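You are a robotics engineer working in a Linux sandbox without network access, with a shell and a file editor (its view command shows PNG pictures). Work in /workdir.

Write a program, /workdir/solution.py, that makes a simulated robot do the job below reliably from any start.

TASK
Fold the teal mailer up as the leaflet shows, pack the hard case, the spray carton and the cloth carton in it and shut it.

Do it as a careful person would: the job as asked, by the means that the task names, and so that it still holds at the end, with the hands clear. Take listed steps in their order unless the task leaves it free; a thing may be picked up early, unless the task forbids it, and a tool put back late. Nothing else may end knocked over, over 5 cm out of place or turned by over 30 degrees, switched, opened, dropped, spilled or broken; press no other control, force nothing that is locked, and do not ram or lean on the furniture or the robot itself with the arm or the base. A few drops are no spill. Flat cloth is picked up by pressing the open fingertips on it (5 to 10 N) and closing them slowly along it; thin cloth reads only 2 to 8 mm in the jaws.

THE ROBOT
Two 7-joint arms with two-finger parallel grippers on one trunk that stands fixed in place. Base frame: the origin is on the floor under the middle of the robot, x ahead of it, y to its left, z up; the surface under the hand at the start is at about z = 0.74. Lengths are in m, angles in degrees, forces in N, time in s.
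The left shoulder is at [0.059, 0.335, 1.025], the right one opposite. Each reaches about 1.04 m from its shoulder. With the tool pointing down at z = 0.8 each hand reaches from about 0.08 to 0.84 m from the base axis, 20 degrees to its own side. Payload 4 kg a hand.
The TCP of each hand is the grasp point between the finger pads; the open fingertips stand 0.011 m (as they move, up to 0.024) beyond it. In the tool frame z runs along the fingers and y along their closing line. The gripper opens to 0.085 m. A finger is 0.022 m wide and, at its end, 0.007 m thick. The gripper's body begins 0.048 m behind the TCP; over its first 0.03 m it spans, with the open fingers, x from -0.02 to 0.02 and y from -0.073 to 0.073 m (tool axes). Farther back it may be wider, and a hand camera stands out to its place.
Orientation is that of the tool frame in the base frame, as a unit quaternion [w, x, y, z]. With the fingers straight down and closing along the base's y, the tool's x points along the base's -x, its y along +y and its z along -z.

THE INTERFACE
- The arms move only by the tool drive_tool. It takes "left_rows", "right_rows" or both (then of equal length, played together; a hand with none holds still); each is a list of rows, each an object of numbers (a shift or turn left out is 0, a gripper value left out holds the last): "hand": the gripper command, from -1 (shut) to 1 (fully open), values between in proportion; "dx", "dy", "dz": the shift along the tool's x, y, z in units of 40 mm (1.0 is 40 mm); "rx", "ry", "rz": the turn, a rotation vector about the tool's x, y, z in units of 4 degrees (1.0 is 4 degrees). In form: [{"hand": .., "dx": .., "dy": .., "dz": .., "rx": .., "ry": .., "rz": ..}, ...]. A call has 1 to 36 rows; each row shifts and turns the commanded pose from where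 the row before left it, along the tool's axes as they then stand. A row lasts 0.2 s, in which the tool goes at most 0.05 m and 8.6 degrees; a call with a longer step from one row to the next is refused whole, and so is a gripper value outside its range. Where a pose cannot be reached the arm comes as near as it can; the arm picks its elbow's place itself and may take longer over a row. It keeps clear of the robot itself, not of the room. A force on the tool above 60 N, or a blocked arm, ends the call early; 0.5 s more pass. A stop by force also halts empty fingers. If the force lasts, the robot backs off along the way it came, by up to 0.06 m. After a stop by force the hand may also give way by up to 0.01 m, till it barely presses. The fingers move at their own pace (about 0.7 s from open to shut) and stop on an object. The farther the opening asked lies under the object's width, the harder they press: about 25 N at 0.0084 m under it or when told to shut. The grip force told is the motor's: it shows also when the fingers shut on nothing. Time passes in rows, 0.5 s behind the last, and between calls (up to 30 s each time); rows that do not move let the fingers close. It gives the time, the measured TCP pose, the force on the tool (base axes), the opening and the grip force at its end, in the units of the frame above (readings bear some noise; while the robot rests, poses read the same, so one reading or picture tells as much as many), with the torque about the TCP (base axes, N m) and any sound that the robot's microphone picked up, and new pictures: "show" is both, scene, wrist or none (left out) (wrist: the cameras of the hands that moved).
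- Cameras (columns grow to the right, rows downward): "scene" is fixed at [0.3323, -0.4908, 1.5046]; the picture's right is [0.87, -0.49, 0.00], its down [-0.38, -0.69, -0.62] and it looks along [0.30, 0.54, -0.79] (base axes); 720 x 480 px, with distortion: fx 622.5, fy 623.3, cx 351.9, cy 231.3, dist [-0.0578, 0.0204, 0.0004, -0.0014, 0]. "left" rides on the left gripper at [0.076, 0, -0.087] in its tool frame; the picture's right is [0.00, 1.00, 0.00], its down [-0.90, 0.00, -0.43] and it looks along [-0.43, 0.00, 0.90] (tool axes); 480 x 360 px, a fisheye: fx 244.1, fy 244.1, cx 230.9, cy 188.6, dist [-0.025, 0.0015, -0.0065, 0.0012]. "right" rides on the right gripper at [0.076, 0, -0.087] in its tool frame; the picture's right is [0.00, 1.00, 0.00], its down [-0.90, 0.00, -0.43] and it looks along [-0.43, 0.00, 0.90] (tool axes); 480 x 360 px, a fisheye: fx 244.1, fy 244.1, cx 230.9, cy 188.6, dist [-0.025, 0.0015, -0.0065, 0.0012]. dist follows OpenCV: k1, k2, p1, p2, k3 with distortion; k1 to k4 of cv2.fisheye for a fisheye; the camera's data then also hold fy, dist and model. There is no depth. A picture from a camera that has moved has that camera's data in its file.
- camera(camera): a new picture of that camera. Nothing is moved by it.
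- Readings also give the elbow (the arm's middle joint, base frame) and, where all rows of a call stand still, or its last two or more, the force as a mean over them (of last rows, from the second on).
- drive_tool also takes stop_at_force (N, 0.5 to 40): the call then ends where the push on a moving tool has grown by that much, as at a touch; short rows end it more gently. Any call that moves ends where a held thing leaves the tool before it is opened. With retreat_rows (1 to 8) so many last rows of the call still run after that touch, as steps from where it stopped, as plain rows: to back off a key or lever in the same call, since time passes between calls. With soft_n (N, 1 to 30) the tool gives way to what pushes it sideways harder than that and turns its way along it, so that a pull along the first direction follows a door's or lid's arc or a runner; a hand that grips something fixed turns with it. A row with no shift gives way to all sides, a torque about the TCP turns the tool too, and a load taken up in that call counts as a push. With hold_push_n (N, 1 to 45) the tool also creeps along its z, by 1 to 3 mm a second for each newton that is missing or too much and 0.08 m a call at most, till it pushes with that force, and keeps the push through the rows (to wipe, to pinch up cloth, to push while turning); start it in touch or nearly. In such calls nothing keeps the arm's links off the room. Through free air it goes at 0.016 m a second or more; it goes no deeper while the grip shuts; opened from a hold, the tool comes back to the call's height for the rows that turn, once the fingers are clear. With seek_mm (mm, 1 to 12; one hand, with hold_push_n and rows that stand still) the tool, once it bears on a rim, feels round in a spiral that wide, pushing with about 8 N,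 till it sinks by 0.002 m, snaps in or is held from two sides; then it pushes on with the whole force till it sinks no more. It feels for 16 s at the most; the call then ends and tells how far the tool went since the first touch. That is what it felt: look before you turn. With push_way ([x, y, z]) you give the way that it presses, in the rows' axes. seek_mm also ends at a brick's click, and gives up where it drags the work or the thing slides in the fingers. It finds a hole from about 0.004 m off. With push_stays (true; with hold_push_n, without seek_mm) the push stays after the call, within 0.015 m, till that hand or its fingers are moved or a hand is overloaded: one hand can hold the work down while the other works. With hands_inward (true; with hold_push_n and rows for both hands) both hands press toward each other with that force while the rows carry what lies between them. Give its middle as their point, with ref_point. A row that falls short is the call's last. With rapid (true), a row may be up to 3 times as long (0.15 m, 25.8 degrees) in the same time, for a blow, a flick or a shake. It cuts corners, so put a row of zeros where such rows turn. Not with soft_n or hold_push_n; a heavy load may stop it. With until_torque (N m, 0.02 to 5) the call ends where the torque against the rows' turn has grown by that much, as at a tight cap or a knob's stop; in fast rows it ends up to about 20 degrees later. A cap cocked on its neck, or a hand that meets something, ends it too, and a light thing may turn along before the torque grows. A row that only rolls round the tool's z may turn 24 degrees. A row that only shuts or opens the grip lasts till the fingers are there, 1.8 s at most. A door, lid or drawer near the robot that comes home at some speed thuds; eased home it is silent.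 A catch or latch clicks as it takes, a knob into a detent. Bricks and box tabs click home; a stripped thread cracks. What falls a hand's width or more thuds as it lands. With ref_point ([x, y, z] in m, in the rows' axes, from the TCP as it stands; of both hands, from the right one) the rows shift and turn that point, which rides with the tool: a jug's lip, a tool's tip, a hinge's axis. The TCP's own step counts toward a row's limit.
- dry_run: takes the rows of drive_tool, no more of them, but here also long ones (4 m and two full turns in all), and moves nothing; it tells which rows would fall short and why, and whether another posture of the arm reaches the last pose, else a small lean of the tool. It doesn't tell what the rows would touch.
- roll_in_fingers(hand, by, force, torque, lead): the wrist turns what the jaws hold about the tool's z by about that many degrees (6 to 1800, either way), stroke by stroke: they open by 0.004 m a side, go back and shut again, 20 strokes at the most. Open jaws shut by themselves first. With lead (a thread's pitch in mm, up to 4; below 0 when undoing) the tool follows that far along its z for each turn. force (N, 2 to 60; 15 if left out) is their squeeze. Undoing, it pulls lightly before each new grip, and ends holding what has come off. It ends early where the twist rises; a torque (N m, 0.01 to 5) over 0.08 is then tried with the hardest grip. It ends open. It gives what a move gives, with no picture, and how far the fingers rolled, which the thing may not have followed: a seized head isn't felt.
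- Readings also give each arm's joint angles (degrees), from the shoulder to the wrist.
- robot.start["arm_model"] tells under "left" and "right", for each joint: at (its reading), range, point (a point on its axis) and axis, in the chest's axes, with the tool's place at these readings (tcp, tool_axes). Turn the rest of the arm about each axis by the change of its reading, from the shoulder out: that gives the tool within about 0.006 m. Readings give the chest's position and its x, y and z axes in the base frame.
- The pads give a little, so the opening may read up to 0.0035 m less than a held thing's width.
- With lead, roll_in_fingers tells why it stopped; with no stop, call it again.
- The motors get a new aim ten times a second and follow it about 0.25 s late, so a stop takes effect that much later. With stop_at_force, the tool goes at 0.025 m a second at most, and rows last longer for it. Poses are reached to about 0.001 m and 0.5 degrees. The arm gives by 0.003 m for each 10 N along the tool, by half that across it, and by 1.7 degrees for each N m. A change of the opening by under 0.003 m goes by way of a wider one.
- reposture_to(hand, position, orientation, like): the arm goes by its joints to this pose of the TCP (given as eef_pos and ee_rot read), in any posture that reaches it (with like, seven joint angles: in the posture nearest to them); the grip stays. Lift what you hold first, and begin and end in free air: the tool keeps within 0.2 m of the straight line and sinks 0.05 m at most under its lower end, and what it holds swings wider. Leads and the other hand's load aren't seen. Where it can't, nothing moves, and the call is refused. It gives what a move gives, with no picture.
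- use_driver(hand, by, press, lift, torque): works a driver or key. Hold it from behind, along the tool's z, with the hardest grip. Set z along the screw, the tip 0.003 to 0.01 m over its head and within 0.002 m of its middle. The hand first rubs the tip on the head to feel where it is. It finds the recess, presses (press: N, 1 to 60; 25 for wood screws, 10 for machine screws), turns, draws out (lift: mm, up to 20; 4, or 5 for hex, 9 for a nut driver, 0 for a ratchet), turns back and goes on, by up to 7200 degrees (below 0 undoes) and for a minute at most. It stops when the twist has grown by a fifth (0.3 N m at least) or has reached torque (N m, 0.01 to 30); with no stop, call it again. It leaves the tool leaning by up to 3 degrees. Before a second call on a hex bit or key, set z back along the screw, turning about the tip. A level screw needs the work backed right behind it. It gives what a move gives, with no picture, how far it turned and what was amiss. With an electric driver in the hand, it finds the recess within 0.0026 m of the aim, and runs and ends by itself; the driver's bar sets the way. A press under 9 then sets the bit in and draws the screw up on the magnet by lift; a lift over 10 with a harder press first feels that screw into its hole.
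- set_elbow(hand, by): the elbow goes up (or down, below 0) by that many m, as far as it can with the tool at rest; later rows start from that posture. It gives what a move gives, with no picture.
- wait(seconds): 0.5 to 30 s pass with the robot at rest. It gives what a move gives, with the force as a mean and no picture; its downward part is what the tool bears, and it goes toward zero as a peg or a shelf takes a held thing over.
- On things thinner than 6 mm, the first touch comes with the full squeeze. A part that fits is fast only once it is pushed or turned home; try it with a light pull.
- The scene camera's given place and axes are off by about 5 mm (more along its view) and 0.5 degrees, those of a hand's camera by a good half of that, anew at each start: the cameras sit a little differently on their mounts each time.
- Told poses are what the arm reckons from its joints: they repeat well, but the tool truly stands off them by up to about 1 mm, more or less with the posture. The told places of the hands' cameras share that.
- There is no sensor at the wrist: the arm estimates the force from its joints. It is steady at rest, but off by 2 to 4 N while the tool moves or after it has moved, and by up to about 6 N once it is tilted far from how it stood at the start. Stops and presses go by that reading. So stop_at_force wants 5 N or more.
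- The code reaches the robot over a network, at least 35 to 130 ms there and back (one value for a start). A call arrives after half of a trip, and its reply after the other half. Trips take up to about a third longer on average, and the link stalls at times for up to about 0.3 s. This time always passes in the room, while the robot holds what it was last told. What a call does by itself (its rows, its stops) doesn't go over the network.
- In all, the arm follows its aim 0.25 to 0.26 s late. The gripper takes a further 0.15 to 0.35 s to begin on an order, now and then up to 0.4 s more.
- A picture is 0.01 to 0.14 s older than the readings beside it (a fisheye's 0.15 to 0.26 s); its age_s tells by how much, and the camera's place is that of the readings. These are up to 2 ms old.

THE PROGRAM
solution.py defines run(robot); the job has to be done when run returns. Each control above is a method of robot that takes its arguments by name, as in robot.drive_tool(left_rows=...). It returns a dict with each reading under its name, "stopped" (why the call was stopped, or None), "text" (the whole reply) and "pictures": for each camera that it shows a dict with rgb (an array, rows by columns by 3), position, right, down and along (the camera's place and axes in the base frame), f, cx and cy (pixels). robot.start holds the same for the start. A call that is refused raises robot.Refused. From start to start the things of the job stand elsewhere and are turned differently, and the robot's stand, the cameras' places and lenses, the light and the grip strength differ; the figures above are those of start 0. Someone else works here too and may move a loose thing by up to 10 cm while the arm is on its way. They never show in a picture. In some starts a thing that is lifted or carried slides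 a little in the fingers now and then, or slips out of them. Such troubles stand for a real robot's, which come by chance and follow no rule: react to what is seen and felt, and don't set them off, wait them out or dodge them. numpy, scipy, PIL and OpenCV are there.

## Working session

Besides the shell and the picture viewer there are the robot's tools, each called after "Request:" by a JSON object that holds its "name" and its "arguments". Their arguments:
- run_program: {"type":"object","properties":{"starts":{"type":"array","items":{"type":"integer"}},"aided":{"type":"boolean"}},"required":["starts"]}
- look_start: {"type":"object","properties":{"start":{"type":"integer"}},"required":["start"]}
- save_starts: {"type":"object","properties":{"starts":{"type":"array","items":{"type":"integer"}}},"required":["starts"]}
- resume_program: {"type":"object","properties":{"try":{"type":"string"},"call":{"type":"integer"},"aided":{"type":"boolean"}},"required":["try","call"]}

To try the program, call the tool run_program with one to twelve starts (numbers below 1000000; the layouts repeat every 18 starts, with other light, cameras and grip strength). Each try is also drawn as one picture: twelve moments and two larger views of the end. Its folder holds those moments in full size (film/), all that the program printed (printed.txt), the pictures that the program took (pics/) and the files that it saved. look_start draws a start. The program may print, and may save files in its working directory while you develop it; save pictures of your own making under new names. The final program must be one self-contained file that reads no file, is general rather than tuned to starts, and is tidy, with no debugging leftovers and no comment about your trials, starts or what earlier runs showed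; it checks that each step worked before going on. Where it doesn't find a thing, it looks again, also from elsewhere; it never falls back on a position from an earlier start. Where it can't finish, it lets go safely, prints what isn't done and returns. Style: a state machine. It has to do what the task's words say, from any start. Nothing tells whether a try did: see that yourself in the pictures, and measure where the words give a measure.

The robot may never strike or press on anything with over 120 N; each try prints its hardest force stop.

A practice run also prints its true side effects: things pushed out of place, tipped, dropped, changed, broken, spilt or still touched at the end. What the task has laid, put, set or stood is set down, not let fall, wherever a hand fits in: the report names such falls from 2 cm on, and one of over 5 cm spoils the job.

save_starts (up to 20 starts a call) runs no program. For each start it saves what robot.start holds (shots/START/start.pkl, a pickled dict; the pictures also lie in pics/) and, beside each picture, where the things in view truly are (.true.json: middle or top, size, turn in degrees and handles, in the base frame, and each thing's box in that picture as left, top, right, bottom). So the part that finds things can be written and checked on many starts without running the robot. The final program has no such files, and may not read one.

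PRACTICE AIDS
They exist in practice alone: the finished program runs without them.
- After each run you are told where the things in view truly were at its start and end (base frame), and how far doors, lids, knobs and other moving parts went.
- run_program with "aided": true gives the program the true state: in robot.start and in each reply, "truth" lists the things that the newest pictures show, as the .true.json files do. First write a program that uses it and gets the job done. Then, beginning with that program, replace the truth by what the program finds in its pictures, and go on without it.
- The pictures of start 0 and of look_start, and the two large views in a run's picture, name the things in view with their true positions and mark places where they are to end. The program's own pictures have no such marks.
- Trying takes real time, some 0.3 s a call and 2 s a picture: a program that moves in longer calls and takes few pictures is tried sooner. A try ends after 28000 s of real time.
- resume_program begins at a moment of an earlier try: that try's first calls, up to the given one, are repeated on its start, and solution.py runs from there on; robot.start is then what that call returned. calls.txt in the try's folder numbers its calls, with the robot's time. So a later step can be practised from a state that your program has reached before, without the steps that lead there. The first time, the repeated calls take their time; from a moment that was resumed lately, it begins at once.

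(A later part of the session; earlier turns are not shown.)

Request:
{"name": "run_program", "arguments": {"starts": [16,4,10,17], "aided": true}}

```text
start 16: the program ran to its end; ended at 965 s after 398 calls; force stops 0; side effects: none; picture: runs/061_start16/film.png
truly, at the start (base frame, m): teal mailer middle [0.515, 0.161, 0.741], turned 143.0 degrees; hard case middle [0.468, 0.368, 0.757], turned 6.0 degrees; teal mailer inside top [0.513, 0.158, 0.743], turned 143.0 degrees; spray carton middle [0.383, -0.205, 0.751], turned -109.0 degrees; cloth carton middle [0.503, -0.199, 0.749], turned -42.0 degrees; teal mailer left lid wing middle [0.504, -0.048, 0.741], turned to 0.0 degrees (shut 90.0, open 0.0); teal mailer right front ear middle [0.466, 0.305, 0.741], turned to -0.0 degrees (shut 90.0, open 0.0); teal mailer right outer wall middle [0.407, 0.241, 0.741], turned to -0.0 degrees (shut 90.0, open 0.0); teal mailer front wall middle [0.567, 0.232, 0.741], turned to 0.0 degrees (shut 90.0, open 0.0); teal mailer tuck flap middle [0.362, -0.046, 0.741], turned to -0.0 degrees (shut 90.0, open 0.0); teal mailer right wall top middle [0.379, 0.262, 0.741], turned to 0.0 degrees (shut 90.0, open 0.0); teal mailer lid middle [0.411, 0.021, 0.741], turned to -0.0 degrees (shut 90.0, open 0.0); teal mailer right inner wall middle [0.351, 0.283, 0.741], turned to 0.0 degrees (shut 90.0, open 0.0); teal mailer right back ear middle [0.363, 0.166, 0.741], turned to 0.0 degrees (shut 90.0, open 0.0); teal mailer left back ear middle [0.564, 0.017, 0.741], turned to 0.0 degrees (shut 90.0, open 0.0); teal mailer back wall middle [0.463, 0.09, 0.741], turned to -0.0 degrees (shut 90.0, open 0.0)
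truly, at the end (base frame, m): teal mailer right wall top middle [0.455, -0.118, 0.805], turned to 89.4 degrees (shut 90.0, open 0.0); teal mailer left wall top middle [0.471, 0.082, 0.804], turned to 91.5 degrees (shut 90.0, open 0.0); teal mailer right front ear middle [0.421, -0.115, 0.774], turned to 89.5 degrees (shut 90.0, open 0.0); teal mailer right lid wing middle [0.457, -0.11, 0.779], turned to 90.9 degrees (shut 90.0, open 0.0); teal mailer right outer wall middle [0.455, -0.121, 0.773], turned to 89.6 degrees (shut 90.0, open 0.0); teal mailer right inner wall middle [0.456, -0.114, 0.774], turned to 90.0 degrees (shut 90.0, open 0.0); teal mailer left lid wing middle [0.471, 0.073, 0.779], turned to 90.9 degrees (shut 90.0, open 0.0); teal mailer left outer wall middle [0.471, 0.085, 0.773], turned to 89.6 degrees (shut 90.0, open 0.0); teal mailer left inner wall middle [0.47, 0.078, 0.773], turned to 87.9 degrees (shut 90.0, open 0.0); teal mailer lid middle [0.463, -0.018, 0.802], turned to 91.2 degrees (shut 90.0, open 0.0); teal mailer front wall middle [0.404, -0.014, 0.773], turned to 85.5 degrees (shut 90.0, open 0.0); teal mailer tuck flap middle [0.409, -0.014, 0.772], turned to 88.3 degrees (shut 90.0, open 0.0); hand nut middle [0.523, -0.49, 0.878], turned -90.0 degrees; clamp flange middle [0.523, -0.49, 0.859], turned -90.0 degrees; teal mailer back wall middle [0.519, -0.022, 0.773], turned to 91.2 degrees (shut 90.0, open 0.0); worn wheel middle [0.578, -0.345, 0.754], turned -50.0 degrees
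truly, parts that move: teal mailer left lid wing turns from 90 (shut) to 0 (open) degrees: 0 at the start, 0 to 158.6 on the way, 90.9 at the end; teal mailer right front ear turns from 90 (shut) to 0 (open) degrees: -0 at the start, -0.7 to 152.9 on the way, 89.5 at the end; teal mailer right outer wall turns from 90 (shut) to 0 (open) degrees: -0 at the start, -0 to 90.4 on the way, 89.6 at the end; teal mailer front wall turns from 90 (shut) to 0 (open) degrees: 0 at the start, -3.3 to 89.8 on the way, 85.5 at the end; teal mailer tuck flap turns from 90 (shut) to 0 (open) degrees: -0 at the start, -0 to 122.4 on the way, 88.3 at the end; teal mailer right wall top turns from 90 (shut) to 0 (open) degrees: 0 at the start, 0 to 99.2 on the way, 89.4 at the end; teal mailer lid turns from 90 (shut) to 0 (open) degrees: -0 at the start, -60.8 to 91.2 on the way, 91.2 at the end; teal mailer right inner wall turns from 90 (shut) to 0 (open) degrees: 0 at the start, 0 to 100.4 on the way, 90 at the end
The mailer is folded, packed and shut.

start 4: the program ran to its end; ended at 925 s after 367 calls; force stops 0; side effects: none; picture: runs/061_start4/film.png
truly, at the start (base frame, m): teal mailer middle [0.486, 0.003, 0.741], turned 53.0 degrees; hard case middle [0.612, 0.363, 0.757], turned -33.0 degrees; teal mailer inside top [0.483, 0.005, 0.743], turned 53.0 degrees; spray carton middle [0.53, -0.212, 0.751], turned -151.0 degrees; cloth carton middle [0.372, -0.318, 0.749], turned 177.0 degrees; teal mailer right back ear middle [0.493, 0.155, 0.741], turned to 0.0 degrees (shut 90.0, open 0.0); teal mailer right outer wall middle [0.568, 0.11, 0.741], turned to -0.0 degrees (shut 90.0, open 0.0); teal mailer right wall top middle [0.589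, 0.138, 0.741], turned to 0.0 degrees (shut 90.0, open 0.0); teal mailer right inner wall middle [0.61, 0.165, 0.741], turned to 0.0 degrees (shut 90.0, open 0.0); teal mailer right lid wing middle [0.417, 0.201, 0.741], turned to 0.0 degrees (shut 90.0, open 0.0); teal mailer back wall middle [0.416, 0.056, 0.741], turned to -0.0 degrees (shut 90.0, open 0.0); teal mailer right front ear middle [0.631, 0.05, 0.741], turned to -0.0 degrees (shut 90.0, open 0.0); teal mailer lid middle [0.348, 0.109, 0.741], turned to -0.0 degrees (shut 90.0, open 0.0); teal mailer front wall middle [0.556, -0.05, 0.741], turned to 0.0 degrees (shut 90.0, open 0.0); teal mailer tuck flap middle [0.282, 0.159, 0.741], turned to -0.0 degrees (shut 90.0, open 0.0); teal mailer left inner wall middle [0.363, -0.159, 0.741], turned to 0.0 degrees (shut 90.0, open 0.0)
truly, at the end (base frame, m): teal mailer right wall top middle [0.455, -0.116, 0.804], turned to 91.3 degrees (shut 90.0, open 0.0); teal mailer left wall top middle [0.468, 0.084, 0.805], turned to 90.0 degrees (shut 90.0, open 0.0); teal mailer right front ear middle [0.421, -0.114, 0.774], turned to 89.5 degrees (shut 90.0, open 0.0); teal mailer right lid wing middle [0.457, -0.107, 0.779], turned to 91.5 degrees (shut 90.0, open 0.0); teal mailer right outer wall middle [0.455, -0.119, 0.773], turned to 89.6 degrees (shut 90.0, open 0.0); teal mailer right inner wall middle [0.455, -0.112, 0.773], turned to 88.1 degrees (shut 90.0, open 0.0); teal mailer left lid wing middle [0.468, 0.075, 0.779], turned to 90.4 degrees (shut 90.0, open 0.0); teal mailer left outer wall middle [0.468, 0.087, 0.773], turned to 89.6 degrees (shut 90.0, open 0.0); teal mailer left inner wall middle [0.468, 0.08, 0.774], turned to 89.4 degrees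 (shut 90.0, open 0.0); teal mailer lid middle [0.462, -0.016, 0.802], turned to 91.2 degrees (shut 90.0, open 0.0); teal mailer front wall middle [0.402, -0.012, 0.773], turned to 85.0 degrees (shut 90.0, open 0.0); teal mailer tuck flap middle [0.408, -0.013, 0.772], turned to 88.3 degrees (shut 90.0, open 0.0); hand nut middle [0.523, -0.49, 0.878], turned -90.0 degrees; clamp flange middle [0.523, -0.49, 0.859], turned -90.0 degrees; teal mailer back wall middle [0.517, -0.02, 0.773], turned to 91.2 degrees (shut 90.0, open 0.0); worn wheel middle [0.578, -0.345, 0.754], turned -50.0 degrees
truly, parts that move: teal mailer right back ear turns from 90 (shut) to 0 (open) degrees: 0 at the start, -77.2 to 155.6 on the way, 89.5 at the end; teal mailer right outer wall turns from 90 (shut) to 0 (open) degrees: -0 at the start, -0 to 90.4 on the way, 89.6 at the end; teal mailer right wall top turns from 90 (shut) to 0 (open) degrees: 0 at the start, 0 to 98.7 on the way, 91.3 at the end; teal mailer right inner wall turns from 90 (shut) to 0 (open) degrees: 0 at the start, 0 to 99.3 on the way, 88.1 at the end; teal mailer right lid wing turns from 90 (shut) to 0 (open) degrees: 0 at the start, 0 to 155.3 on the way, 91.5 at the end; teal mailer back wall turns from 90 (shut) to 0 (open) degrees: -0 at the start, -0.3 to 161.9 on the way, 91.2 at the end; teal mailer right front ear turns from 90 (shut) to 0 (open) degrees: -0 at the start, -1.7 to 152.1 on the way, 89.5 at the end; teal mailer lid turns from 90 (shut) to 0 (open) degrees: -0 at the start, -60.8 to 91.2 on the way, 91.2 at the end
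Trouble while packing the cloth carton: the cloth carton is not where it was
The mailer is folded, packed and shut.

start 10: the program ran to its end; ended at 880 s after 369 calls; force stops 0; side effects: none; picture: runs/061_start10/film.png
truly, at the start (base frame, m): teal mailer middle [0.321, 0.066, 0.741], turned -90.0 degrees; hard case middle [0.456, 0.385, 0.757], turned -30.0 degrees; teal mailer inside top [0.325, 0.066, 0.743], turned -90.0 degrees; spray carton middle [0.386, -0.3, 0.751], turned 152.0 degrees; cloth carton middle [0.566, -0.203, 0.749], turned 58.0 degrees; teal mailer left lid wing middle [0.496, 0.182, 0.741], turned to 0.0 degrees (shut 90.0, open 0.0); teal mailer left back ear middle [0.407, 0.191, 0.741], turned to 0.0 degrees (shut 90.0, open 0.0); teal mailer lid middle [0.496, 0.067, 0.741], turned to -0.0 degrees (shut 90.0, open 0.0); teal mailer tuck flap middle [0.579, 0.067, 0.741], turned to -0.0 degrees (shut 90.0, open 0.0); worn wheel middle [0.528, -0.345, 0.754], turned -50.0 degrees; teal mailer back wall middle [0.41, 0.066, 0.741], turned to -0.0 degrees (shut 90.0, open 0.0); teal mailer right lid wing middle [0.497, -0.049, 0.741], turned to 0.0 degrees (shut 90.0, open 0.0); teal mailer left outer wall middle [0.321, 0.201, 0.741], turned to -0.0 degrees (shut 90.0, open 0.0); teal mailer left wall top middle [0.32, 0.236, 0.741], turned to 0.0 degrees (shut 90.0, open 0.0); teal mailer right back ear middle [0.409, -0.059, 0.741], turned to 0.0 degrees (shut 90.0, open 0.0); hand nut middle [0.473, -0.49, 0.878], turned -90.0 degrees
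truly, at the end (base frame, m): teal mailer right wall top middle [0.455, -0.12, 0.805], turned to 89.9 degrees (shut 90.0, open 0.0); teal mailer left wall top middle [0.47, 0.08, 0.804], turned to 91.0 degrees (shut 90.0, open 0.0); teal mailer right outer wall middle [0.455, -0.123, 0.773], turned to 89.6 degrees (shut 90.0, open 0.0); teal mailer right lid wing middle [0.456, -0.111, 0.779], turned to 93.1 degrees (shut 90.0, open 0.0); teal mailer right inner wall middle [0.455, -0.116, 0.774], turned to 89.5 degrees (shut 90.0, open 0.0); teal mailer left outer wall middle [0.47, 0.083, 0.773], turned to 89.6 degrees (shut 90.0, open 0.0); teal mailer left lid wing middle [0.47, 0.069, 0.779], turned to 95.4 degrees (shut 90.0, open 0.0); teal mailer left inner wall middle [0.47, 0.076, 0.773], turned to 88.4 degrees (shut 90.0, open 0.0); teal mailer lid middle [0.463, -0.02, 0.802], turned to 91.2 degrees (shut 90.0, open 0.0); hand nut middle [0.473, -0.49, 0.878], turned -90.0 degrees; clamp flange middle [0.473, -0.49, 0.859], turned -90.0 degrees; worn wheel middle [0.528, -0.345, 0.754], turned -50.0 degrees; teal mailer front wall middle [0.404, -0.016, 0.773], turned to 86.5 degrees (shut 90.0, open 0.0); teal mailer tuck flap middle [0.409, -0.016, 0.772], turned to 88.3 degrees (shut 90.0, open 0.0); new wheel middle [0.473, -0.49, 0.84], turned -90.0 degrees; teal mailer back wall middle [0.518, -0.024, 0.773], turned to 91.2 degrees (shut 90.0, open 0.0)
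truly, parts that move: teal mailer left lid wing turns from 90 (shut) to 0 (open) degrees: 0 at the start, 0 to 162 on the way, 95.4 at the end; teal mailer left back ear turns from 90 (shut) to 0 (open) degrees: 0 at the start, -77.7 to 157.5 on the way, 89.6 at the end; teal mailer lid turns from 90 (shut) to 0 (open) degrees: -0 at the start, -61.5 to 91.2 on the way, 91.2 at the end; teal mailer tuck flap turns from 90 (shut) to 0 (open) degrees: -0 at the start, -0 to 122.8 on the way, 88.3 at the end; teal mailer back wall turns from 90 (shut) to 0 (open) degrees: -0 at the start, -0.4 to 162.1 on the way, 91.2 at the end; teal mailer right lid wing turns from 90 (shut) to 0 (open) degrees: 0 at the start, 0 to 156.9 on the way, 93.1 at the end; teal mailer left outer wall turns from 90 (shut) to 0 (open) degrees: -0 at the start, -2.6 to 90.4 on the way, 89.6 at the end; teal mailer left wall top turns from 90 (shut) to 0 (open) degrees: 0 at the start, -0.7 to 99.2 on the way, 91 at the end
The mailer is folded, packed and shut.

start 17: the program ran to its end; ended at 954 s after 383 calls; force stops 0; side effects: none; picture: runs/061_start17/film.png
truly, at the start (base frame, m): teal mailer middle [0.615, 0.119, 0.741], turned 72.0 degrees; hard case middle [0.48, 0.388, 0.757], turned 149.0 degrees; teal mailer inside top [0.611, 0.12, 0.743], turned 72.0 degrees; spray carton middle [0.44, -0.133, 0.751], turned 76.0 degrees; cloth carton middle [0.475, -0.269, 0.749], turned 27.0 degrees; teal mailer right lid wing middle [0.484, 0.282, 0.741], turned to 0.0 degrees (shut 90.0, open 0.0); teal mailer right back ear middle [0.571, 0.264, 0.741], turned to 0.0 degrees (shut 90.0, open 0.0); teal mailer lid middle [0.449, 0.172, 0.741],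 turned to -0.0 degrees (shut 90.0, open 0.0); teal mailer tuck flap middle [0.37, 0.197, 0.741], turned to -0.0 degrees (shut 90.0, open 0.0); teal mailer left inner wall middle [0.553, -0.075, 0.741], turned to 0.0 degrees (shut 90.0, open 0.0); hand nut middle [0.573, -0.44, 0.878], turned -90.0 degrees; teal mailer left wall top middle [0.564, -0.043, 0.741], turned to 0.0 degrees (shut 90.0, open 0.0); teal mailer back wall middle [0.531, 0.146, 0.741], turned to -0.0 degrees (shut 90.0, open 0.0); clamp flange middle [0.573, -0.44, 0.859], turned -90.0 degrees; teal mailer left back ear middle [0.495, 0.026, 0.741], turned to 0.0 degrees (shut 90.0, open 0.0); teal mailer left outer wall middle [0.574, -0.01, 0.741], turned to -0.0 degrees (shut 90.0, open 0.0)
truly, at the end (base frame, m): teal mailer right wall top middle [0.455, -0.103, 0.805], turned to 88.8 degrees (shut 90.0, open 0.0); teal mailer left wall top middle [0.468, 0.097, 0.804], turned to 91.1 degrees (shut 90.0, open 0.0); teal mailer right lid wing middle [0.456, -0.094, 0.779], turned to 93.1 degrees (shut 90.0, open 0.0); teal mailer right outer wall middle [0.455, -0.107, 0.773], turned to 89.6 degrees (shut 90.0, open 0.0); teal mailer right inner wall middle [0.455, -0.099, 0.774], turned to 90.5 degrees (shut 90.0, open 0.0); teal mailer left lid wing middle [0.469, 0.089, 0.779], turned to 89.7 degrees (shut 90.0, open 0.0); teal mailer left outer wall middle [0.469, 0.1, 0.773], turned to 89.6 degrees (shut 90.0, open 0.0); teal mailer left inner wall middle [0.468, 0.093, 0.773], turned to 88.3 degrees (shut 90.0, open 0.0); teal mailer lid middle [0.462, -0.003, 0.802], turned to 91.2 degrees (shut 90.0, open 0.0); hand nut middle [0.573, -0.44, 0.878], turned -90.0 degrees; teal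 mailer front wall middle [0.403, 0.001, 0.773], turned to 85.9 degrees (shut 90.0, open 0.0); teal mailer tuck flap middle [0.408, 0.0, 0.772], turned to 88.3 degrees (shut 90.0, open 0.0); clamp flange middle [0.573, -0.44, 0.859], turned -90.0 degrees; teal mailer back wall middle [0.517, -0.007, 0.773], turned to 91.2 degrees (shut 90.0, open 0.0); new wheel middle [0.573, -0.44, 0.84], turned -90.0 degrees; polishing wheel middle [0.573, -0.44, 0.812], turned -90.0 degrees
truly, parts that move: teal mailer right lid wing turns from 90 (shut) to 0 (open) degrees: 0 at the start, 0 to 157.4 on the way, 93.1 at the end; teal mailer right back ear turns from 90 (shut) to 0 (open) degrees: 0 at the start, -77 to 154.5 on the way, 89.5 at the end; teal mailer lid turns from 90 (shut) to 0 (open) degrees: -0 at the start, -60.3 to 91.2 on the way, 91.2 at the end; teal mailer tuck flap turns from 90 (shut) to 0 (open) degrees: -0 at the start, -0 to 122.1 on the way, 88.3 at the end; teal mailer left inner wall turns from 90 (shut) to 0 (open) degrees: 0 at the start, -0.4 to 98.2 on the way, 88.3 at the end; teal mailer left wall top turns from 90 (shut) to 0 (open) degrees: 0 at the start, -0.7 to 98.4 on the way, 91.1 at the end; teal mailer back wall turns from 90 (shut) to 0 (open) degrees: -0 at the start, -0.4 to 161.8 on the way, 91.2 at the end; teal mailer left back ear turns from 90 (shut) to 0 (open) degrees: 0 at the start, -77 to 152.9 on the way, 89.8 at the end
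The mailer is folded, packed and shut.
```

```bash
cd /workdir && ls && wc -l src/*.py && cat build.py && ls runs | tail -12
```

```text
build.py
dev
pics
runs
shots
solution.py
src
start0
tr.py
  319 src/p0_core.py
  100 src/p1_model.py
  237 src/p2_sight.py
  598 src/p3_moves.py
  231 src/p4_states.py
 1485 total
"""build.py [final] [help] [first=N] [last=N] [resume=runs/X/lookNN.pkz] [x=code] -> solution.py"""
import sys,glob,pickle,zlib
src=''.join(open(f).read() for f in sorted(glob.glob('/workdir/src/p*.py')))
o=dict((a.split('=',1)+[1])[:2] for a in sys.argv[1:])
if 'final' in o:
    src=''.join(l for l in src.splitlines(True) if not l.rstrip().endswith('#D')).replace("cost, posture = self.plan(hand, aim, *later)","_, posture = self.plan(hand, aim, *later)")
else:
    R=None
    if 'resume' in o:
        d=pickle.loads(zlib.decompress(open(o['resume'],'rb').read())); T=d['truth']; sh={k:float(v) for k,v in d['prior'].items()}
        sh.update({n:t['now'] for n,t in T.items() if 'now' in t and n in sh})
        R=(*map(float,d['room']),d['holder'],{h:m.tolist() for h,m in d['mounts'].items()},sh,{n:(1000*t['centre'][0],1000*t['centre'][1],t['yaw']) for n,t in T.items() if n.endswith(('case','carton'))})
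    src+=open('/workdir/dev/harness.py').read()+'LOUD=%r;'%('loud' in o)+'PATIENCE=%s;'%o.get('tries',2)+'HELP=%r;FIRST=%d;LAST=%d;RESUME=%r;EXTRA=%r\n'%('help' in o,int(o.get('first',0)),int(o.get('last',99)),R,[o['x']] if 'x' in o else [])
open(o.get('out','/workdir/solution.py'),'w').write(src)
057_start6
057_start9
058_start10
058_start11
058_start5
058_start8
059_start10
060_start11
061_start10
061_start16
061_start17
061_start4
```

```bash
cd /workdir && cat src/p0_core.py
```

```text
"""Folds the teal mailer, packs the three things in it and shuts it.

Lengths are in mm and angles in degrees. The mailer's own frame has its origin on the table under the
middle of the floor panel: u runs to the right, v toward the lid and w up.
"""
import re
from collections import Counter, namedtuple
from functools import partial

import cv2
import numpy as np
from scipy import ndimage
from scipy.spatial.distance import cdist
from scipy.spatial.transform import Rotation

HANDS = ("left", "right")
SIDE = {"left": -1, "right": 1}
OTHER = {"left": "right", "right": "left"}
EX, EY, EZ = np.eye(3)
TABLE = 740.0
FAST, BRISK, SLOW, CREEP = 45.0, 25.0, 12.0, 5.0  # mm a row


class Setback(Exception):
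    """A step did not go as it should."""


# ---------------------------------------------------------------- geometry

def unit(v):
    v = np.asarray(v, float)
    return v / np.linalg.norm(v, axis=-1, keepdims=True)


def sin(a):
    return np.sin(np.radians(a))


def cos(a):
    return np.cos(np.radians(a))


def bearing(v):
    return float(np.degrees(np.arctan2(v[1], v[0])))


def wrap(a, period=360.0):
    return (a + period / 2) % period - period / 2


def turn(axis, angle):
    return Rotation.from_rotvec(unit(axis) * np.radians(angle)).as_matrix()


def span(a, b, step):
    """Values from a (left out) to b, at most a step apart."""
    return np.linspace(a, b, int(np.ceil(abs(b - a) / step - 1e-9)) + 1)[1:]


def attitude(camera, lean=0.0, toward=0.0):
    """Tool axes: fingers down, the camera at one bearing, then the wrist leant toward another."""
    down = turn(EZ, camera) @ np.diag([1.0, -1.0, -1.0])
    return turn([-sin(toward), cos(toward), 0], lean) @ down


def fingertip(gap):
    """How far the fingertips stand beyond the TCP at this opening."""
    return np.sqrt(57.15 ** 2 - (gap / 2 - 5.5) ** 2) - 32.9


Aim = namedtuple("Aim", "p R gap pace", defaults=(None, None, None, FAST))
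PAUSE = Aim()


def spin(R, to):
    return np.degrees(Rotation.from_matrix(R.T @ to).as_rotvec())


def between(aim, end, share):
    part = Rotation.from_rotvec(share * np.radians(spin(aim.R, end.R))).as_matrix()
    return end._replace(p=aim.p + share * (end.p - aim.p), R=aim.R @ part)


def offset(aim, by, pace=FAST):
    return aim._replace(p=aim.p + by, pace=pace)


class Frame:
    """A frame on the table; with mirror = -1 its u axis and all aims in it are mirrored."""

    def __init__(self, x, y, yaw, mirror=1):
        self.origin = np.array([x, y, TABLE])
        self.axes = turn(EZ, yaw) @ np.diag([mirror, 1.0, 1.0])
        self.mirror = mirror

    def point(self, uvw):
        return self.origin + np.asarray(uvw, float) @ self.axes.T

    def local(self, point):
        return (np.asarray(point, float) - self.origin) @ self.axes

    def aim(self, uvw, R, gap=0.0, pace=FAST, at=(0.0, 0.0)):
        """The aim that puts the point `at` (tool x, y) of the fingertips' plane on uvw."""
        tcp = np.asarray(uvw, float) - R @ [at[0], at[1], fingertip(gap)]
        return Aim(self.point(tcp), self.axes @ R @ np.diag([1.0, self.mirror, 1.0]), gap, pace)


# ---------------------------------------------------------------- arms

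LIMBS = (420.7, 314.4, 309.5)
JOINT_COMFORT = np.array([140, 120, 150, 141, 160, 102, 160])
JOINT_EASE = np.array([1, 1.1, 1.45, 1, 0.87, 0.87, 1])  # how readily the arm moves each joint


def shoulder(hand):
    return np.array([60.0, -330.0 * SIDE[hand], 1025.0])


def wrist_reach(hand, aim):
    return aim.p - LIMBS[2] * aim.R[:, 2] - shoulder(hand)


def raised(hand, aim):
    """The aim, lifted if need be to clear all that stands on the table, and drawn in to stay within reach."""
    aim = offset(aim, max(0.0, TABLE + 270 - aim.p[2]) * EZ)
    x, y, z = wrist_reach(hand, aim)
    return offset(aim, min(0.0, np.sqrt(680 ** 2 - z ** 2) - np.hypot(x, y)) * unit([x, y, 0]))


def skeleton(hand, joints):
    """Shoulder, elbow, wrist and TCP, the tool's axes and the joints' axes. Rolls count anticlockwise."""
    points, axes, link = [shoulder(hand)], [], np.eye(3)
    for i, (s, c) in enumerate(zip(sin(joints), cos(joints))):
        axes.append(link[:, 2 - i % 2])
        link = link @ ([[c, 0, s], [0, 1, 0], [-s, 0, c]] if i % 2 else [[c, -s, 0], [s, c, 0], [0, 0, 1]])
        if i % 2:
            points.append(points[-1] + LIMBS[i // 2] * link[:, 2])
    return np.array(points), link * [-1, -1, 1], np.array(axes)


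def joints_for(hand, aim, swivel):
    """Joint angles that reach the aim, with the elbow swung from upright by swivel."""
    reach = wrist_reach(hand, aim)
    length, along = np.linalg.norm(reach), unit(reach)
    c = np.clip((LIMBS[0] ** 2 + length ** 2 - LIMBS[1] ** 2) / (2 * LIMBS[0] * length), -1, 0.999)
    upper = along * c + np.sqrt(1 - c * c) * turn(along, swivel) @ unit(EZ - along * along[2])
    angles, link = [], np.eye(3)
    for limb in (upper, unit(reach - LIMBS[0] * upper), aim.R[:, 2]):
        limb = link.T @ limb
        angles += [bearing(limb), np.degrees(np.arccos(np.clip(limb[2], -1, 1)))]
        link = link @ turn(EZ, angles[-2]) @ turn(EY, angles[-1])
    if abs(angles[0]) + abs(angles[2]) > 180:
        angles[:3] = wrap(angles[0] + 180), -angles[1], wrap(angles[2] + 180)
    return np.array(angles + [bearing(-link.T @ aim.R[:, 0])])


def strains(hand, joints, points, room):
    """These are high near a joint's limit, with rolls in line, or with the elbow low, near the trunk or the wall."""
    x, y, z = points[1] * [1, -SIDE[hand], 1]
    rolls = np.abs(joints[[2, 4]]) - 90
    excess = np.r_[8 * (np.abs(joints) - JOINT_COMFORT), rolls - 10,
                   6 * (22 - np.hypot(joints[[1, 5, 1]], [*rolls / 2, joints[5]])),
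                   0.1 * (1450 - z), 0.4 * (y - 350), 130 - y, 4 * (180 - np.hypot(x + 80, y)),
                   [2, 18] * (points[1, 1] + [125, 100] - room)]
    return np.maximum(excess, 0)


def awkwardness(hand, joints, aims, room, enough=np.inf):
    """The sum of the worst strains as the arm follows the aims, with these joint angles at the first."""
    worst, stretch, aims = 0.0, 0.0, [aim for aim in aims if aim.R is not None]
    for aim in (between(a, b, share) for a, b in zip(aims, aims[1:]) for share in (0.5, 1)):
        reach = np.linalg.norm(wrist_reach(hand, aim))
        stretch = max(stretch, 20 * (255 - reach), 40 * (reach - 722))
        for _ in range(40):
            points, R, axes = skeleton(hand, joints)
            worst = np.maximum(worst, strains(hand, joints, points, room))
            if worst.sum() + stretch > enough:
                return worst.sum() + stretch
            error = np.r_[(aim.p - points[3]) / 1000, cv2.Rodrigues(aim.R @ R.T)[0].ravel()]
            size = max(np.linalg.norm(error[:3]) / 0.025, np.linalg.norm(error[3:]) / 0.1)
            if size < 0.3:
                break
            jacobian = np.c_[np.cross(axes, points[3] - points[[0, 0, 1, 1, 2, 2, 2]]) / 1000, axes].T
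            eased = (jacobian * JOINT_EASE).T
            step = eased @ np.linalg.solve(jacobian @ eased + 1e-5 * np.eye(6), error / max(1, size))
            joints = joints + np.degrees(step)
    return worst.sum() + stretch


def detour(hand, joints, goal, room):
    """The elbow's strain, with the tool's swing, on the way from one posture to another."""
    way = np.linspace(joints, goal, 9)
    points = np.array([skeleton(hand, q)[0] for q in way])
    swing = np.linalg.norm(points[:, 3] - np.linspace(points[0, 3], points[-1, 3], 9), axis=1).max()
    return max(strains(hand, q, p, room)[-4:].sum() for q, p in zip(way[2:], points[2:])) + 0.3 * max(0, swing - 100)


class Arms:
    """Turns lists of aims into rows and keeps track of the commanded poses."""

    def __init__(self, robot):
        self.robot = robot
        self.reply = robot.start
        self.heard = ""
        self.carrying = None
        self.wall = 500.0
        self.aim = {hand: self.measured(hand) for hand in HANDS}

    def measured(self, hand):
        w, *xyz = self.reply[hand + "_ee_rot"]
        return Aim(1000 * np.array(self.reply[hand + "_eef_pos"]), Rotation.from_quat([*xyz, w]).as_matrix(),
                   1000 * self.reply[hand + "_gripper_width"])

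    def lag(self, hand):
        """How far the hand is held back from its aim."""
        return np.linalg.norm(self.measured(hand).p - self.aim[hand].p)

    def shifted(self, hand, by, gap=None, pace=FAST):
        return Aim(self.aim[hand].p + by, None, gap, pace)

    def steps(self, paths):
        """Cuts the paths, whose aims are reached together, into one set of aims for each row."""
        steps, now = [], {hand: self.aim[hand] for hand in paths}
        for i in range(max(map(len, paths.values()))):
            ends = {hand: Aim(*(old if new is None else new for old, new in zip(now[hand], path[i])))
                    if i < len(path) else now[hand] for hand, path in paths.items()}
            count = int(np.ceil(max(max(np.linalg.norm(end.p - now[hand].p) / end.pace, 1,
                                        np.linalg.norm(spin(now[hand].R, end.R)) / 8.4)
                                    for hand, end in ends.items()) - 1e-6))
            steps += [{hand: between(now[hand], end, (k + 1) / count) for hand, end in ends.items()}
                      for k in range(count)]
            now = ends
        return steps

    def rows(self, hand, aims):
        rows = []
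        for last, aim in zip([self.aim[hand]] + aims, aims):
            values = np.r_[(aim.p - last.p) @ last.R / 40, spin(last.R, aim.R) / 4]
            rows.append(dict(zip(("dx", "dy", "dz", "rx", "ry", "rz"), values.round(7).tolist())))
            if aim.gap != last.gap:
                rows[-1]["hand"] = float(np.clip(aim.gap / 42.5 - 1, -1, 1))
        return rows

    def move(self, paths, **options):
        """Drives the hands through their aims. Returns False if an asked-for touch ended the move."""
        steps = self.steps(paths)
        while steps:
            batch, before = steps[:36], dict(self.aim)
            self.reply = self.robot.drive_tool(
                **{hand + "_rows": self.rows(hand, [step[hand] for step in batch]) for hand in batch[0]}, **options)
            self.heard += self.reply["text"]
            stop = self.reply["stopped"] or "".join(re.findall(r".*out of reach.*", self.reply["text"]))
            if not stop:
                self.aim.update(batch[-1])
                steps = steps[36:]
                continue
            self.aim = {hand: self.measured(hand)._replace(**{} if hand in paths else {"gap": before[hand].gap})
                        for hand in HANDS}
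            row = re.search(r"row (\d+)", stop)
            if "left the tool" in stop and row and not self.carrying:
                # Springy card that gives way between the fingers reads like a thing that has left them.
                rest = [{**before, **step} for step in steps[int(row.group(1)) - 1:]]
                steps = self.steps({hand: [step[hand] for step in rest] for hand in HANDS})
            elif "stop_at_force" in options and "left the tool" not in stop:
                return False
            else:
                raise Setback(stop)
        return True

    def go(self, hand, *aims, **options):
        return self.move({hand: aims}, **options)

    def wait(self, seconds):
        self.reply = self.robot.wait(seconds=seconds)
        self.heard += self.reply["text"]

    def plan(self, hand, aim, *later):
        """The strain of following these aims, and the joint angles to change to first, if that lessens it."""
        signs = np.array([SIDE[hand], 1, -SIDE[hand], 1, -SIDE[hand], 1, -SIDE[hand]])
        joints = signs * self.reply[hand + "_joint angles"]
        # The approach is counted by itself too, so that a strain that comes later anyway does not hide its own.
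        least, best = sum(awkwardness(hand, joints, (self.aim[hand], aim, *more), self.wall, 5000)
                          for more in ((), later)) - 50, None
        for swivel in sorted(range(-64, 65, 8), key=abs) if least > 15 else ():
            posture = joints_for(hand, raised(hand, aim), swivel)
            cost = detour(hand, joints, posture, self.wall)
            for more in ((), later):
                cost += awkwardness(hand, posture, (aim, aim, *more), self.wall, least - cost)
            if cost < least:
                least, best = cost, (signs * posture).tolist()
        return least, best

    def change_posture(self, hand, aim, posture):
        """Goes by the joints to this posture, high over the aim."""
        high = raised(hand, aim)._replace(gap=self.aim[hand].gap)
        *xyz, w = Rotation.from_matrix(aim.R).as_quat().tolist()
        self.go(hand, raised(hand, self.aim[hand]))
        try:
            self.reply = self.robot.reposture_to(hand=hand, position=(high.p / 1000).tolist(), orientation=[w, *xyz],
                                                 like=posture)
        except self.robot.Refused:
            print("REFUSED")  #D
            self.go(hand, high)
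        if self.reply["stopped"]:
            self.aim = {hand: self.measured(hand) for hand in HANDS}
            raise Setback(self.reply["stopped"])
        self.aim[hand] = high

    def repose(self, hand, aim, *later):
        """Goes to the aim through free air, checking on the way that the arm's posture suits the later aims."""
        for share in (0.5, 1, None):
            cost, posture = self.plan(hand, aim, *later)
            if cost > 100 or posture: import sys; print("repose", hand, share, round(cost), bool(posture), sys._getframe(1).f_code.co_name)  #D
            if posture:
                self.change_posture(hand, aim, posture)
                self.go(hand, aim)
                break
            if share:
                self.go(hand, between(self.aim[hand], aim, share))
```

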